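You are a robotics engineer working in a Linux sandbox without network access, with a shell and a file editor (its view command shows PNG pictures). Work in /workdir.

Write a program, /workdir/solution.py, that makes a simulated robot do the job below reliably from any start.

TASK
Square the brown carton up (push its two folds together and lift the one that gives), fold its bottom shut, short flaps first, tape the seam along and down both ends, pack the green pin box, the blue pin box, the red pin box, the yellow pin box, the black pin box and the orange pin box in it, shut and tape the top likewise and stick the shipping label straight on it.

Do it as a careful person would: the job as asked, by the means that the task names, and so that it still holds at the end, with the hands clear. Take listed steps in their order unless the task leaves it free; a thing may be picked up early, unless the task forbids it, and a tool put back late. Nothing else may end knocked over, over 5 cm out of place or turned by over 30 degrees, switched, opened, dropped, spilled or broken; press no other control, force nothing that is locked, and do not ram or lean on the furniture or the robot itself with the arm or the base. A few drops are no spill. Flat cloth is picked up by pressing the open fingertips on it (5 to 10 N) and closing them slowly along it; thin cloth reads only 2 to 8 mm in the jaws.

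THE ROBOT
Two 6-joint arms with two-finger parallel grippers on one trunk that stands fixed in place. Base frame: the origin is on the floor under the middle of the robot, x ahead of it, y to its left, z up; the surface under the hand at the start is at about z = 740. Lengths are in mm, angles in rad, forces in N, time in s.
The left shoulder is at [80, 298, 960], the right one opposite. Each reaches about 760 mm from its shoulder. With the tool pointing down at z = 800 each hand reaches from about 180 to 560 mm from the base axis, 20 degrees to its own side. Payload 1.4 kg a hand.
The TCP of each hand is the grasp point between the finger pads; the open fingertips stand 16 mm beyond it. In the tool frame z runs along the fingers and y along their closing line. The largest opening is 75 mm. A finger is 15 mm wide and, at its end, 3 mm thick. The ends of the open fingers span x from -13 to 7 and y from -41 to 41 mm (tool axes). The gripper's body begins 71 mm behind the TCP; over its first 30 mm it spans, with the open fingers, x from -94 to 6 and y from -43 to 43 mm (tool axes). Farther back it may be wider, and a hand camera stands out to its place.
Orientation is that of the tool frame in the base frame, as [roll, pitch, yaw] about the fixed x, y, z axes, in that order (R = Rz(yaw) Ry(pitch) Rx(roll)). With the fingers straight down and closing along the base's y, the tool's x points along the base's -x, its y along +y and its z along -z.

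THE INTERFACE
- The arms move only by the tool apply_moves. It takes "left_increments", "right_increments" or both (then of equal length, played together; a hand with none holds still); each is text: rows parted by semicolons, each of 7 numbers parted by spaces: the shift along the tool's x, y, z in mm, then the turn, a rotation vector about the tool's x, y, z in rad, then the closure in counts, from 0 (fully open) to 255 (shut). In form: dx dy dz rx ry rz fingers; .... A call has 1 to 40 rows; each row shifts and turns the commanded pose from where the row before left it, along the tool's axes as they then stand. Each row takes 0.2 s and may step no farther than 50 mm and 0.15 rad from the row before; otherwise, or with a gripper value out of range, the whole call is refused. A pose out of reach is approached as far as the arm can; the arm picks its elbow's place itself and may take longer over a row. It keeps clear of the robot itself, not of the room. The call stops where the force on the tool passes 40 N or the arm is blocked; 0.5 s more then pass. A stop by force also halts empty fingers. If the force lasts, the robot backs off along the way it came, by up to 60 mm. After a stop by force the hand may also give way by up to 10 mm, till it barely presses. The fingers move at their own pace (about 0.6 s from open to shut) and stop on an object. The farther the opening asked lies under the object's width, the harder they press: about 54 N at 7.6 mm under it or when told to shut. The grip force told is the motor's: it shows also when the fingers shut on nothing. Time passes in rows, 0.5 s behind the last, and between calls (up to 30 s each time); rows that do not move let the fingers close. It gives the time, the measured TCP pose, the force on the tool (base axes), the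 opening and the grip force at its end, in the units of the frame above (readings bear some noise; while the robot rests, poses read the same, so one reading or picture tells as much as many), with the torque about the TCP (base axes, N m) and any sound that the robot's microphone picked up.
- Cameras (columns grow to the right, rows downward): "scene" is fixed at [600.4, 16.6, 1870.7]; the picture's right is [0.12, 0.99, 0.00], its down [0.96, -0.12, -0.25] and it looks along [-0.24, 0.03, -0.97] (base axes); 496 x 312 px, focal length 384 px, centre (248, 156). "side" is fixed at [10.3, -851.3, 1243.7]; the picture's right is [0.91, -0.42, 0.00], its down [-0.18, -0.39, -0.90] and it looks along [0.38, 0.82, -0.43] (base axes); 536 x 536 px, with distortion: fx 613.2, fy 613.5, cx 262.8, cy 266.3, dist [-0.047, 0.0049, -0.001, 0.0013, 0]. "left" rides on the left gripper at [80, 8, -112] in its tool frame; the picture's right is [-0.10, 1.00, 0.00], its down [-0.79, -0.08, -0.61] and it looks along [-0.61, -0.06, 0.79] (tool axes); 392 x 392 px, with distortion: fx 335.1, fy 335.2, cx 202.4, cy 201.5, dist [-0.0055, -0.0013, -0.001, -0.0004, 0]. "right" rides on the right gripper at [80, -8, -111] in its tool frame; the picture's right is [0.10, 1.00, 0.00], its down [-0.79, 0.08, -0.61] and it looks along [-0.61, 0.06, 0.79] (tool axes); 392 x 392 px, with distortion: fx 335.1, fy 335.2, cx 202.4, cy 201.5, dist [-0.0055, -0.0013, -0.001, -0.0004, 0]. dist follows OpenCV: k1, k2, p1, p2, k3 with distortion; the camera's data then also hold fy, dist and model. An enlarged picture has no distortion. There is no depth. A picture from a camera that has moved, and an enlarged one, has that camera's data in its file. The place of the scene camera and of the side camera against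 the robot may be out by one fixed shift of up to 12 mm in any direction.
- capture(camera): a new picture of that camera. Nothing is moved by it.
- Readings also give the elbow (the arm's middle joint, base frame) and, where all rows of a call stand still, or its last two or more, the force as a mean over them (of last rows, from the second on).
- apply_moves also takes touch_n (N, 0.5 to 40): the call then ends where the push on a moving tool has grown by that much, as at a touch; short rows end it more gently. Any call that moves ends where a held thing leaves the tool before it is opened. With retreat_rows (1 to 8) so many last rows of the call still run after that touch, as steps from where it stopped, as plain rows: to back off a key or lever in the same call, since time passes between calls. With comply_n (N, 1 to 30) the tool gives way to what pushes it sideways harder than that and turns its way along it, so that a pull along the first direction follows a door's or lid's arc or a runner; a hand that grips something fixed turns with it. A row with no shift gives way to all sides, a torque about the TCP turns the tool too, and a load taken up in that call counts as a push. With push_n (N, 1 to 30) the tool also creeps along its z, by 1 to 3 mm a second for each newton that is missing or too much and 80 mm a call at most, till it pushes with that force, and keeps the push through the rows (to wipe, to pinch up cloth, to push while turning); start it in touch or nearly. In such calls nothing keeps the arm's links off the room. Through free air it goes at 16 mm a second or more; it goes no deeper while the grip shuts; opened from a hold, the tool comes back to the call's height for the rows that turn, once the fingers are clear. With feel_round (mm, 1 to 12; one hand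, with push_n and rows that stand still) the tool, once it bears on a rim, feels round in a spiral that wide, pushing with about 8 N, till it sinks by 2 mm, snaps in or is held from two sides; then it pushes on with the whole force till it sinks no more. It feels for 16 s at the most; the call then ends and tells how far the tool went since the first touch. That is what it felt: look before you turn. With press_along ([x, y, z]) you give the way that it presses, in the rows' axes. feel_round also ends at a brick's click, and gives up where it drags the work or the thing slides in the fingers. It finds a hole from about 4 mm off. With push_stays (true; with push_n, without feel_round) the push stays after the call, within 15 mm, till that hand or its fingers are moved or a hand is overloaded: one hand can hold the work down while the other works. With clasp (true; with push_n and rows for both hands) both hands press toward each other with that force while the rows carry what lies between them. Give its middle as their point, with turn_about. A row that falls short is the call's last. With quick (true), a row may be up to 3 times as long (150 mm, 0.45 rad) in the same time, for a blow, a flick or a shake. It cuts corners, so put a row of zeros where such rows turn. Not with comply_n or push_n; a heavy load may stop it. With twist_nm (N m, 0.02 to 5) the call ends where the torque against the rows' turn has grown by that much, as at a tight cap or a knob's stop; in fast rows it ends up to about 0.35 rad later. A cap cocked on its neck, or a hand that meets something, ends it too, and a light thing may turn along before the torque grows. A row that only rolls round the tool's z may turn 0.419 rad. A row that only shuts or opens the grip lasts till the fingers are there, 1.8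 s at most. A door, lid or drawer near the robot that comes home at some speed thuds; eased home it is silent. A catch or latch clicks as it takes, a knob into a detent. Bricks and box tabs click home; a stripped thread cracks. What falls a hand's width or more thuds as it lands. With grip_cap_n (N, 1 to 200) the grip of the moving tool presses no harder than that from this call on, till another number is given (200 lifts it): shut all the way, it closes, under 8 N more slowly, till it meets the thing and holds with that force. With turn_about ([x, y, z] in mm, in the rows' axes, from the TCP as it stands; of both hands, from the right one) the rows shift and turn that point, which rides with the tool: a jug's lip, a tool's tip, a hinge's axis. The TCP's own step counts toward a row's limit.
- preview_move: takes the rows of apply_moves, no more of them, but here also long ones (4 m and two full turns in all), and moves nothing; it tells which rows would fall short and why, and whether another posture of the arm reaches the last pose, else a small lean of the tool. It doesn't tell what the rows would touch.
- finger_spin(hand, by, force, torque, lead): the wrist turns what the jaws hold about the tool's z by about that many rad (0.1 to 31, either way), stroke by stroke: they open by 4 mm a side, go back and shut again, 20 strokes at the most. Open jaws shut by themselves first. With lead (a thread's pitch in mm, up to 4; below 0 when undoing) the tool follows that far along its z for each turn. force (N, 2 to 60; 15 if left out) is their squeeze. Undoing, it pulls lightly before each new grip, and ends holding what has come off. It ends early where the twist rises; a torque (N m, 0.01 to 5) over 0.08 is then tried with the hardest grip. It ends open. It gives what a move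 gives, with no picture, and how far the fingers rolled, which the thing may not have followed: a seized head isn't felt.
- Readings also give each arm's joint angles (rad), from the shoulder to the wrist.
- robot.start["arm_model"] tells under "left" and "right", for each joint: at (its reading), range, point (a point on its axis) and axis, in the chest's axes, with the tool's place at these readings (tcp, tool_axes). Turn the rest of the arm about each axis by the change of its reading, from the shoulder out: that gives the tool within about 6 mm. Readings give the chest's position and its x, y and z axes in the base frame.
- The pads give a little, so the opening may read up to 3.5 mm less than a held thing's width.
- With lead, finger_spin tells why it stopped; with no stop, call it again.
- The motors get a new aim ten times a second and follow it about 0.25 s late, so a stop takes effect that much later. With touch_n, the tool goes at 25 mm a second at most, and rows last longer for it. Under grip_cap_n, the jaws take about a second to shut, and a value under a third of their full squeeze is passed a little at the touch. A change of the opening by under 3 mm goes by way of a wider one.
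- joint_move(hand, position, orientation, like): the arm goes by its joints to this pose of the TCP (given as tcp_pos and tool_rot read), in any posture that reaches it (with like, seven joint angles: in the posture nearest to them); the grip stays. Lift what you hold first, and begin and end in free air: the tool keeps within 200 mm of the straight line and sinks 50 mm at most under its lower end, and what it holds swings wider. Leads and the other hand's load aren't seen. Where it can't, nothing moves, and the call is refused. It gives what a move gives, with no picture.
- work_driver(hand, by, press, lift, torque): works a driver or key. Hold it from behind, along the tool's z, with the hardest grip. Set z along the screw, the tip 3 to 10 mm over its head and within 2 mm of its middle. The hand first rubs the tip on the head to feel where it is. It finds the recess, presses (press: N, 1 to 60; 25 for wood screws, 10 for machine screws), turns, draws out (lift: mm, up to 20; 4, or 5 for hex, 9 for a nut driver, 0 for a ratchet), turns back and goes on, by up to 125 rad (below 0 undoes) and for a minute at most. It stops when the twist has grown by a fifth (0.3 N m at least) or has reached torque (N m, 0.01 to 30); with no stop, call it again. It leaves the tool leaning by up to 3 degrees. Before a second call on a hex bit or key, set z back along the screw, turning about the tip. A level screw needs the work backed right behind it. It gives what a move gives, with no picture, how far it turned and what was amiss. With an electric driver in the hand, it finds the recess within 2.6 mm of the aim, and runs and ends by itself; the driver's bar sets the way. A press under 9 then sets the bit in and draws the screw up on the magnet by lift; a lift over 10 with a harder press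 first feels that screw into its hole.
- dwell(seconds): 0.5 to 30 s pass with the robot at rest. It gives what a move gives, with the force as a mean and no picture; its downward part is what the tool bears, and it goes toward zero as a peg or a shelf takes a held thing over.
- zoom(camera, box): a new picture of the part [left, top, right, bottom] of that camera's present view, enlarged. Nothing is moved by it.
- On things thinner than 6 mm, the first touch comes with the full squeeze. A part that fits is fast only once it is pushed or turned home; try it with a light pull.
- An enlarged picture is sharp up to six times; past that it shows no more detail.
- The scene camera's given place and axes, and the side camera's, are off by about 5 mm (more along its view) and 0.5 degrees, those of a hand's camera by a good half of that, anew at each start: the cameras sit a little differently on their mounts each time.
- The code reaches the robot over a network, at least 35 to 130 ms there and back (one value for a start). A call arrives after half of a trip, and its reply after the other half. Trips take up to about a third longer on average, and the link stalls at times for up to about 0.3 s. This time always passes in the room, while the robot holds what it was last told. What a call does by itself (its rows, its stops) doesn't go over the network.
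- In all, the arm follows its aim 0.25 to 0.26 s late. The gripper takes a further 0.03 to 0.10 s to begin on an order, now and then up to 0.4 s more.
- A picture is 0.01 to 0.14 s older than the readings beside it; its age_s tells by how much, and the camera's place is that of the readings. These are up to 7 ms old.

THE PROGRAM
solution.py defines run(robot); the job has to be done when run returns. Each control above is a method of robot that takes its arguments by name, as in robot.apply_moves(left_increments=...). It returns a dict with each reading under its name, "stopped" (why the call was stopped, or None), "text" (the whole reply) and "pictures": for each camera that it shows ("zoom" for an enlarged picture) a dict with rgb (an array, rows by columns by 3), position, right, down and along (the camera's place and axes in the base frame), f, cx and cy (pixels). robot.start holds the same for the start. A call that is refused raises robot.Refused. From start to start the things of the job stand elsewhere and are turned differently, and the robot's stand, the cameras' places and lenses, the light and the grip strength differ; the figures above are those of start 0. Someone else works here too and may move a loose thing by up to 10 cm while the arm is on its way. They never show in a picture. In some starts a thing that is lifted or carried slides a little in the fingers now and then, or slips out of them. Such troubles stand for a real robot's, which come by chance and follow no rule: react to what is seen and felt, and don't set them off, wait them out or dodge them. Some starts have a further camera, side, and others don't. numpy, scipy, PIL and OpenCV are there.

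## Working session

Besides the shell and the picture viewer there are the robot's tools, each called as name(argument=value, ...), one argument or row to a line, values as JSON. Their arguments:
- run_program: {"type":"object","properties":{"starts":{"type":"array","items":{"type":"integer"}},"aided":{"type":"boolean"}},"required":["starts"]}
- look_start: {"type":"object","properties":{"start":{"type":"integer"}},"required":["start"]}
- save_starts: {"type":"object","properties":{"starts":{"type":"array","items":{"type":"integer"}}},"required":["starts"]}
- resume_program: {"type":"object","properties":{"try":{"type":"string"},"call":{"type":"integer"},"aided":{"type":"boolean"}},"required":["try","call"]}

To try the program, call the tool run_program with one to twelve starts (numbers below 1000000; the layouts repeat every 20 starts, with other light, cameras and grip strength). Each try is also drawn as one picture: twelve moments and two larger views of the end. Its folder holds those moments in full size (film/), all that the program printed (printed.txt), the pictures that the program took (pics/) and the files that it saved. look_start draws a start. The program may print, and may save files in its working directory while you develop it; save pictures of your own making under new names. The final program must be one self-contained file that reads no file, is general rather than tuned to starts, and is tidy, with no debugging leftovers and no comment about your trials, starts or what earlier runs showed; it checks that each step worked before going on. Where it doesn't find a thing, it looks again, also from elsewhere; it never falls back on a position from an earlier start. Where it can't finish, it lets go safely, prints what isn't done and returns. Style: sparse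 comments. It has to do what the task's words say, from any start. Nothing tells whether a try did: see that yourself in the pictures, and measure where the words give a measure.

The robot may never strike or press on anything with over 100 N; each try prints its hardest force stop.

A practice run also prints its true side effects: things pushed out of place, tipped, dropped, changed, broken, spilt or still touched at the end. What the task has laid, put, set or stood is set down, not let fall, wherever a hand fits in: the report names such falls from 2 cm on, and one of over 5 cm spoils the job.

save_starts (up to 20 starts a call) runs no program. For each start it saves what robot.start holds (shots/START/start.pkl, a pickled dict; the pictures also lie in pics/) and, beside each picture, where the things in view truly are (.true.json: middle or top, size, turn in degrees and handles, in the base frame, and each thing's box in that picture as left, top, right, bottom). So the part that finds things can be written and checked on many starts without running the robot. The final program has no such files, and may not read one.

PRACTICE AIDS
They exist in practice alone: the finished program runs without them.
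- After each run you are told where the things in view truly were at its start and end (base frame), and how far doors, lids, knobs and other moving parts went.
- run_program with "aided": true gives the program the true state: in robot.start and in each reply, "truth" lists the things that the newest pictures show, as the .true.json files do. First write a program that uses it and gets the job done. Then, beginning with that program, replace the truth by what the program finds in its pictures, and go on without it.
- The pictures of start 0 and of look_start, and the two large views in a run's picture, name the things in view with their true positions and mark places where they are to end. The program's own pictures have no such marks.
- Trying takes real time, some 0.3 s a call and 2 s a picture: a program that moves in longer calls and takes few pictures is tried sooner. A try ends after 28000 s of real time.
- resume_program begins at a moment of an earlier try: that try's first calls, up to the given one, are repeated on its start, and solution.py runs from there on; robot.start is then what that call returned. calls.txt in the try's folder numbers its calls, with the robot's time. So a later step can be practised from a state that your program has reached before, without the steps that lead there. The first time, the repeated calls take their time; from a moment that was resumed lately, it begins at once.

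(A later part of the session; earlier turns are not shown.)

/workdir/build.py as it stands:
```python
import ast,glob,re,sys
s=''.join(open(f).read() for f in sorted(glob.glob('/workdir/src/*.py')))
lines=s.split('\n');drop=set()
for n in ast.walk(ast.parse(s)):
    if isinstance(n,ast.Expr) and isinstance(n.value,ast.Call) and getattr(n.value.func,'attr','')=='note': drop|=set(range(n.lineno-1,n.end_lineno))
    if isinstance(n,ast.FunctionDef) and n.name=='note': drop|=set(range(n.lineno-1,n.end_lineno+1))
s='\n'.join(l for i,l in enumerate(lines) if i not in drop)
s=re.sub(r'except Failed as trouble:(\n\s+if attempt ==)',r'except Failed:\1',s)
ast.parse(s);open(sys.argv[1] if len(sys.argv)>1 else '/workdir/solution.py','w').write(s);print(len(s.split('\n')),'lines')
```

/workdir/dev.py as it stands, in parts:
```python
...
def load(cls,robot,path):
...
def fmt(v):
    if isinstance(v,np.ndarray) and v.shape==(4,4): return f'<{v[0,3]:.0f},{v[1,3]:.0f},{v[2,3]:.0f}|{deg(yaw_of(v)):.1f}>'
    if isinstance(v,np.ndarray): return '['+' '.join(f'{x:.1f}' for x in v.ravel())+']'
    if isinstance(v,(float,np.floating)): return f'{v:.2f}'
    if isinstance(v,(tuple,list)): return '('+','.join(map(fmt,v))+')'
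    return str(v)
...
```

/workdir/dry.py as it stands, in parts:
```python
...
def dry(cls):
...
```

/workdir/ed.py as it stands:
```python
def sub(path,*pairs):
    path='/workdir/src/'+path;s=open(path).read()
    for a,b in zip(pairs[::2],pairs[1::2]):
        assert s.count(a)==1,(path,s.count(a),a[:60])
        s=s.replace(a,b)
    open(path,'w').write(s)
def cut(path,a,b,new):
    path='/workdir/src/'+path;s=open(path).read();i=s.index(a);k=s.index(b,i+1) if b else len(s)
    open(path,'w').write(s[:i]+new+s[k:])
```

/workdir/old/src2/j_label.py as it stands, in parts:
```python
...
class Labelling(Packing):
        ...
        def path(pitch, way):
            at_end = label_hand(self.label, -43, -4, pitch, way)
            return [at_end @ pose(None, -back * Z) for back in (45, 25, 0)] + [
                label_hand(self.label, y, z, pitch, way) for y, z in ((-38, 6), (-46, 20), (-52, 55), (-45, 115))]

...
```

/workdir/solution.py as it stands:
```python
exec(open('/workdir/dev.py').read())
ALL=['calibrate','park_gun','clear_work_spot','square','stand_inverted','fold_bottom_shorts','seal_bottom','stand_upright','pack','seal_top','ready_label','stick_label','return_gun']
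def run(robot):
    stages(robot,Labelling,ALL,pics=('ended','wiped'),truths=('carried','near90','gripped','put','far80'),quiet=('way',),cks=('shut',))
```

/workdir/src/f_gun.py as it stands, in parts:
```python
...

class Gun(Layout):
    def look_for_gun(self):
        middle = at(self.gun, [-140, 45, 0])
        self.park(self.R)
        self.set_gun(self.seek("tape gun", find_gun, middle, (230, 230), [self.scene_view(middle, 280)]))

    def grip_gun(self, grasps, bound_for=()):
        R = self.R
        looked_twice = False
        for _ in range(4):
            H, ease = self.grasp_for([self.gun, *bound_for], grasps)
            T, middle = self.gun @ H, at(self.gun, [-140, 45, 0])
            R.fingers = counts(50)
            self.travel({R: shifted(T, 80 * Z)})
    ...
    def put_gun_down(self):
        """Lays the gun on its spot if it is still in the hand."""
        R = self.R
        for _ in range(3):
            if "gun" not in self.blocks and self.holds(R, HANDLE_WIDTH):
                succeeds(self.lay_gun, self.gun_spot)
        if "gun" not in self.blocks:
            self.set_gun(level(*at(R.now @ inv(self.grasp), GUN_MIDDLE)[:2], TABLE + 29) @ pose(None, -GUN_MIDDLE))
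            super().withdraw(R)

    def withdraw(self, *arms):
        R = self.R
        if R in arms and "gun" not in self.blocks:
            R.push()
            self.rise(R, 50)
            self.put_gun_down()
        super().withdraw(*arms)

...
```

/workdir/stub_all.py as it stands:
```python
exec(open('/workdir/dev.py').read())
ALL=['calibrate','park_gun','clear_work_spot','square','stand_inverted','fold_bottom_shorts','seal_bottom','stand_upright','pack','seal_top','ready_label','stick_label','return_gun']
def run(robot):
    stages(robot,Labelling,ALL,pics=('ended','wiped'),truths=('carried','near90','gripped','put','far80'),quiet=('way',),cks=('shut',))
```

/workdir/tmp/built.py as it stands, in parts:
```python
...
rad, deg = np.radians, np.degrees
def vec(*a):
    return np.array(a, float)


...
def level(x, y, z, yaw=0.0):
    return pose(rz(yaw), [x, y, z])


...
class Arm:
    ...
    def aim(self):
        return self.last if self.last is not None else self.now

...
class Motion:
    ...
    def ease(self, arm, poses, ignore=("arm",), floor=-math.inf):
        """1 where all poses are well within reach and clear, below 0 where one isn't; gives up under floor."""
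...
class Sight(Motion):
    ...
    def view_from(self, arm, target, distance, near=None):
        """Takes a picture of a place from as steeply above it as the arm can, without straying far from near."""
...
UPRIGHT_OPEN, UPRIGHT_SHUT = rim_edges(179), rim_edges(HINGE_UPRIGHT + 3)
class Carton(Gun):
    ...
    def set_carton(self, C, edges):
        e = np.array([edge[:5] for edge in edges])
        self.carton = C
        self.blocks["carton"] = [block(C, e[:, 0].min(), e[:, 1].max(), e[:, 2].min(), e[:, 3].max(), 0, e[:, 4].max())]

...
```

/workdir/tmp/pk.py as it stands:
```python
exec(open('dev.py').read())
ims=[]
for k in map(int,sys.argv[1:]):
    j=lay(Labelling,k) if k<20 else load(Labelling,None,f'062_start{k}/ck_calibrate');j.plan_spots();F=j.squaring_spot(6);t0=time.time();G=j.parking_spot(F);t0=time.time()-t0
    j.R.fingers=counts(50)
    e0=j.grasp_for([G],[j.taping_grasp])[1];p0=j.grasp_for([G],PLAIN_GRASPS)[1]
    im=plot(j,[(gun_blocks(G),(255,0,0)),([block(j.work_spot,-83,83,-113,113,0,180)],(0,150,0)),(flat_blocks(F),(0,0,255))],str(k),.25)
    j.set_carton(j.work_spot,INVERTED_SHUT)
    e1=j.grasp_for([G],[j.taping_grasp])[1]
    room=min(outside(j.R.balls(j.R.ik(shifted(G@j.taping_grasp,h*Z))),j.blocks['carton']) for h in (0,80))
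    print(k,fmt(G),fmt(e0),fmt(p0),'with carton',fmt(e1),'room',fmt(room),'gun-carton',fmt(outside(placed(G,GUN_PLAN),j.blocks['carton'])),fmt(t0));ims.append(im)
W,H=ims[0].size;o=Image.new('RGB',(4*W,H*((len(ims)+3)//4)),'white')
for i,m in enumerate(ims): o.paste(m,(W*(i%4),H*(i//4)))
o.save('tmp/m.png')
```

```bash
cd /workdir; cat > tmp/e.py <<'E'
import sys;sys.path.insert(0,'.')
from ed import *
sub('f_gun.py','''class Gun(Layout):
''','''class Gun(Layout):
    @property
    def gun_taken(self):
        return self.gun is not None and "gun" not in self.blocks

''','if "gun" not in self.blocks and self.holds','if self.gun_taken and self.holds','''        if "gun" not in self.blocks:
            self.set_gun''','''        if self.gun_taken:
            self.set_gun''','if R in arms and "gun" not in self.blocks:','if R in arms and self.gun_taken:')
E
python3 tmp/e.py; cat > unused.py <<'E'
import ast,sys,re
s=open(sys.argv[1]).read();t=ast.parse(s)
for f in ast.walk(t):
    if isinstance(f,ast.FunctionDef):
        st={n.id:n.lineno for n in ast.walk(f) if isinstance(n,ast.Name) and isinstance(n.ctx,ast.Store)}
        st.update({a.arg:f.lineno for a in f.args.args})
        ld={n.id for n in ast.walk(f) if isinstance(n,ast.Name) and isinstance(n.ctx,ast.Load)}
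        for k,l in st.items():
            if k not in ld and k not in('_','self'): print('local',f.name,k,l)
for f in ast.walk(t):
    names=[f.name] if isinstance(f,(ast.FunctionDef,ast.ClassDef)) else [n.id for x in f.targets for n in ast.walk(x) if isinstance(n,ast.Name)] if isinstance(f,ast.Assign) and f.col_offset==0 else [a.asname or a.name for a in f.names] if isinstance(f,(ast.Import,ast.ImportFrom)) else []
    for n in names:
        if len(re.findall(r'\b'+n+r'\b',s))<2: print('global',n)
ld={n.attr for n in ast.walk(t) if isinstance(n,ast.Attribute) and isinstance(n.ctx,ast.Load)}
print('attrs',{n.attr for n in ast.walk(t) if isinstance(n,ast.Attribute) and isinstance(n.ctx,ast.Store)}-ld)
print('long',[(i+1,len(l)) for i,l in enumerate(s.split('\n')) if len(l)>130])
E
python3 build.py tmp/built.py; python3 unused.py tmp/built.py
cat > tmp/e2.py <<'E'
exec(open('dry.py').read())
j=load(dry(Labelling),None,'062_start62/ck_stand_upright');j.show=();j.least={};j.rows=0;j.out=[]
j.set_carton(level(336,-45,740,rad(38)),UPRIGHT_OPEN)
for spot in ((243,140,770),(400,150,770),(230,400,770),(460,400,770)):
  for t in ((10,25,40),(45,55)):
    t0=time.time();j.view_from(j.L,vec(*spot),300,t);print(spot,(j.L.aim@j.L.mount)[:3,3],fmt(j.ease(j.L,[j.L.aim],())),fmt(time.time()-t0))
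E
python3 tmp/e2.py; rm -f tmp/m.png; python3 tmp/pk.py 0 1 2 3 4 5 6 7 8 9 10 11 12 13 14 15 16 17 18 19 | cut -c1-150
```

```text
2581 lines
local fit_edges score 877
local grip_gun ease 1291
local look_for_flat score 1454
local carry ease 1621
local draw ease 1699
local tip_up k 1751
local true_up ease 1781
local splay ease 1923
local pinning ease 2074
local restage ease 2338
local restage room 2351
local take_label ease 2472
local choose ease 1621
local step attempt 1675
global deg
attrs {'ties', 'force'}
long [(1048, 133), (2072, 135)]
(243, 140, 770) [ 203.8  174.3 1065.4] 1.00 0.04
(243, 140, 770) [192.3 346.  982.1] 1.00 0.03
(400, 150, 770) [ 373.   194.6 1065.4] 1.00 0.05
(400, 150, 770) [290.1 331.5 982.1] 1.00 0.03
(230, 400, 770) [ 189.8  433.2 1065.4] 1.00 0.04
(230, 400, 770) [ 66.4 535.  982.1] 1.00 0.03
(460, 400, 770) [ 430.8  443.2 1065.4] 1.00 0.04
(460, 400, 770) [261.9 475.9 982.1] 1.00 0.03
0 <682,-354,769|55.0> 0.99 0.96 with carton 0.99 room 208.75 gun-carton 185.95 0.83
1 <562,-583,769|-85.0> 0.97 0.83 with carton 0.97 room 112.30 gun-carton 140.68 0.77
2 <330,-461,769|35.0> 1.00 0.77 with carton 1.00 room 212.35 gun-carton 156.95 0.85
3 <529,-602,769|-85.0> 1.00 1.00 with carton 1.00 room 106.47 gun-carton 134.72 0.81
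4 <319,-524,769|25.0> 1.00 0.98 with carton 1.00 room 199.55 gun-carton 194.28 0.85
5 <507,-592,769|-95.0> 0.85 0.76 with carton 0.85 room 118.66 gun-carton 147.88 0.84
6 <445,-704,769|-95.0> 0.85 1.00 with carton 0.85 room 160.25 gun-carton 189.11 0.82
7 <497,-651,769|-95.0> 0.91 0.95 with carton 0.91 room 144.31 gun-carton 187.90 0.79
8 <603,-599,769|-75.0> 0.59 1.00 with carton 0.59 room 120.16 gun-carton 149.01 0.68
9 <571,-308,769|75.0> 1.00 1.00 with carton 1.00 room 155.07 gun-carton 112.40 1.08
10 <93,-720,769|-125.0> 0.95 1.00 with carton 0.95 room 197.59 gun-carton 217.05 0.75
11 <554,-637,769|-85.0> 0.96 1.00 with carton 0.96 room 136.32 gun-carton 177.02 0.74
12 <489,-558,769|-95.0> 1.00 1.00 with carton 1.00 room 81.58 gun-carton 110.80 1.01
13 <416,-385,769|35.0> 0.64 1.00 with carton 0.64 room 200.65 gun-carton 118.17 0.88
14 <440,-647,769|-95.0> 1.00 1.00 with carton 1.00 room 118.92 gun-carton 144.10 0.91
15 <375,-510,769|35.0> 1.00 1.00 with carton 1.00 room 222.84 gun-carton 205.24 0.79
16 <443,-402,769|55.0> 1.00 1.00 with carton 1.00 room 239.30 gun-carton 148.01 0.73
17 <512,-337,769|45.0> 1.00 1.00 with carton 1.00 room 188.42 gun-carton 107.16 0.61
18 <551,-661,769|-85.0> 0.79 1.00 with carton 0.79 room 146.15 gun-carton 193.64 0.69
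19 <594,-561,769|-75.0> 0.86 1.00 with carton 0.86 room 86.31 gun-carton 114.24 0.88
```

View /workdir/tmp/m.png

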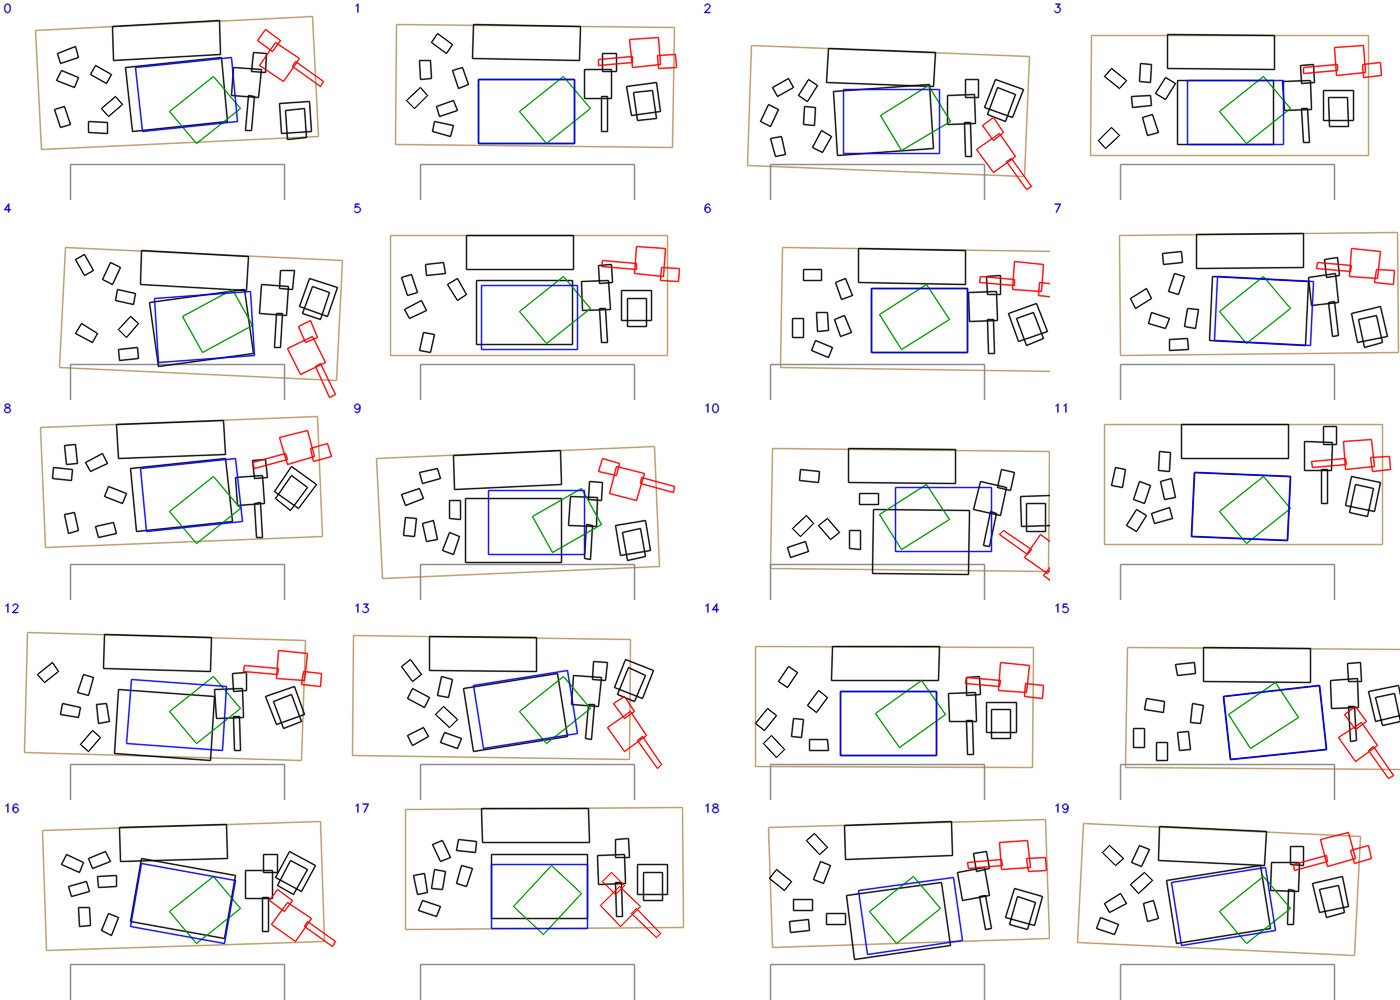

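```bash
cd /workdir
cp stub_all.py solution.py
```

```text
(no output)
```

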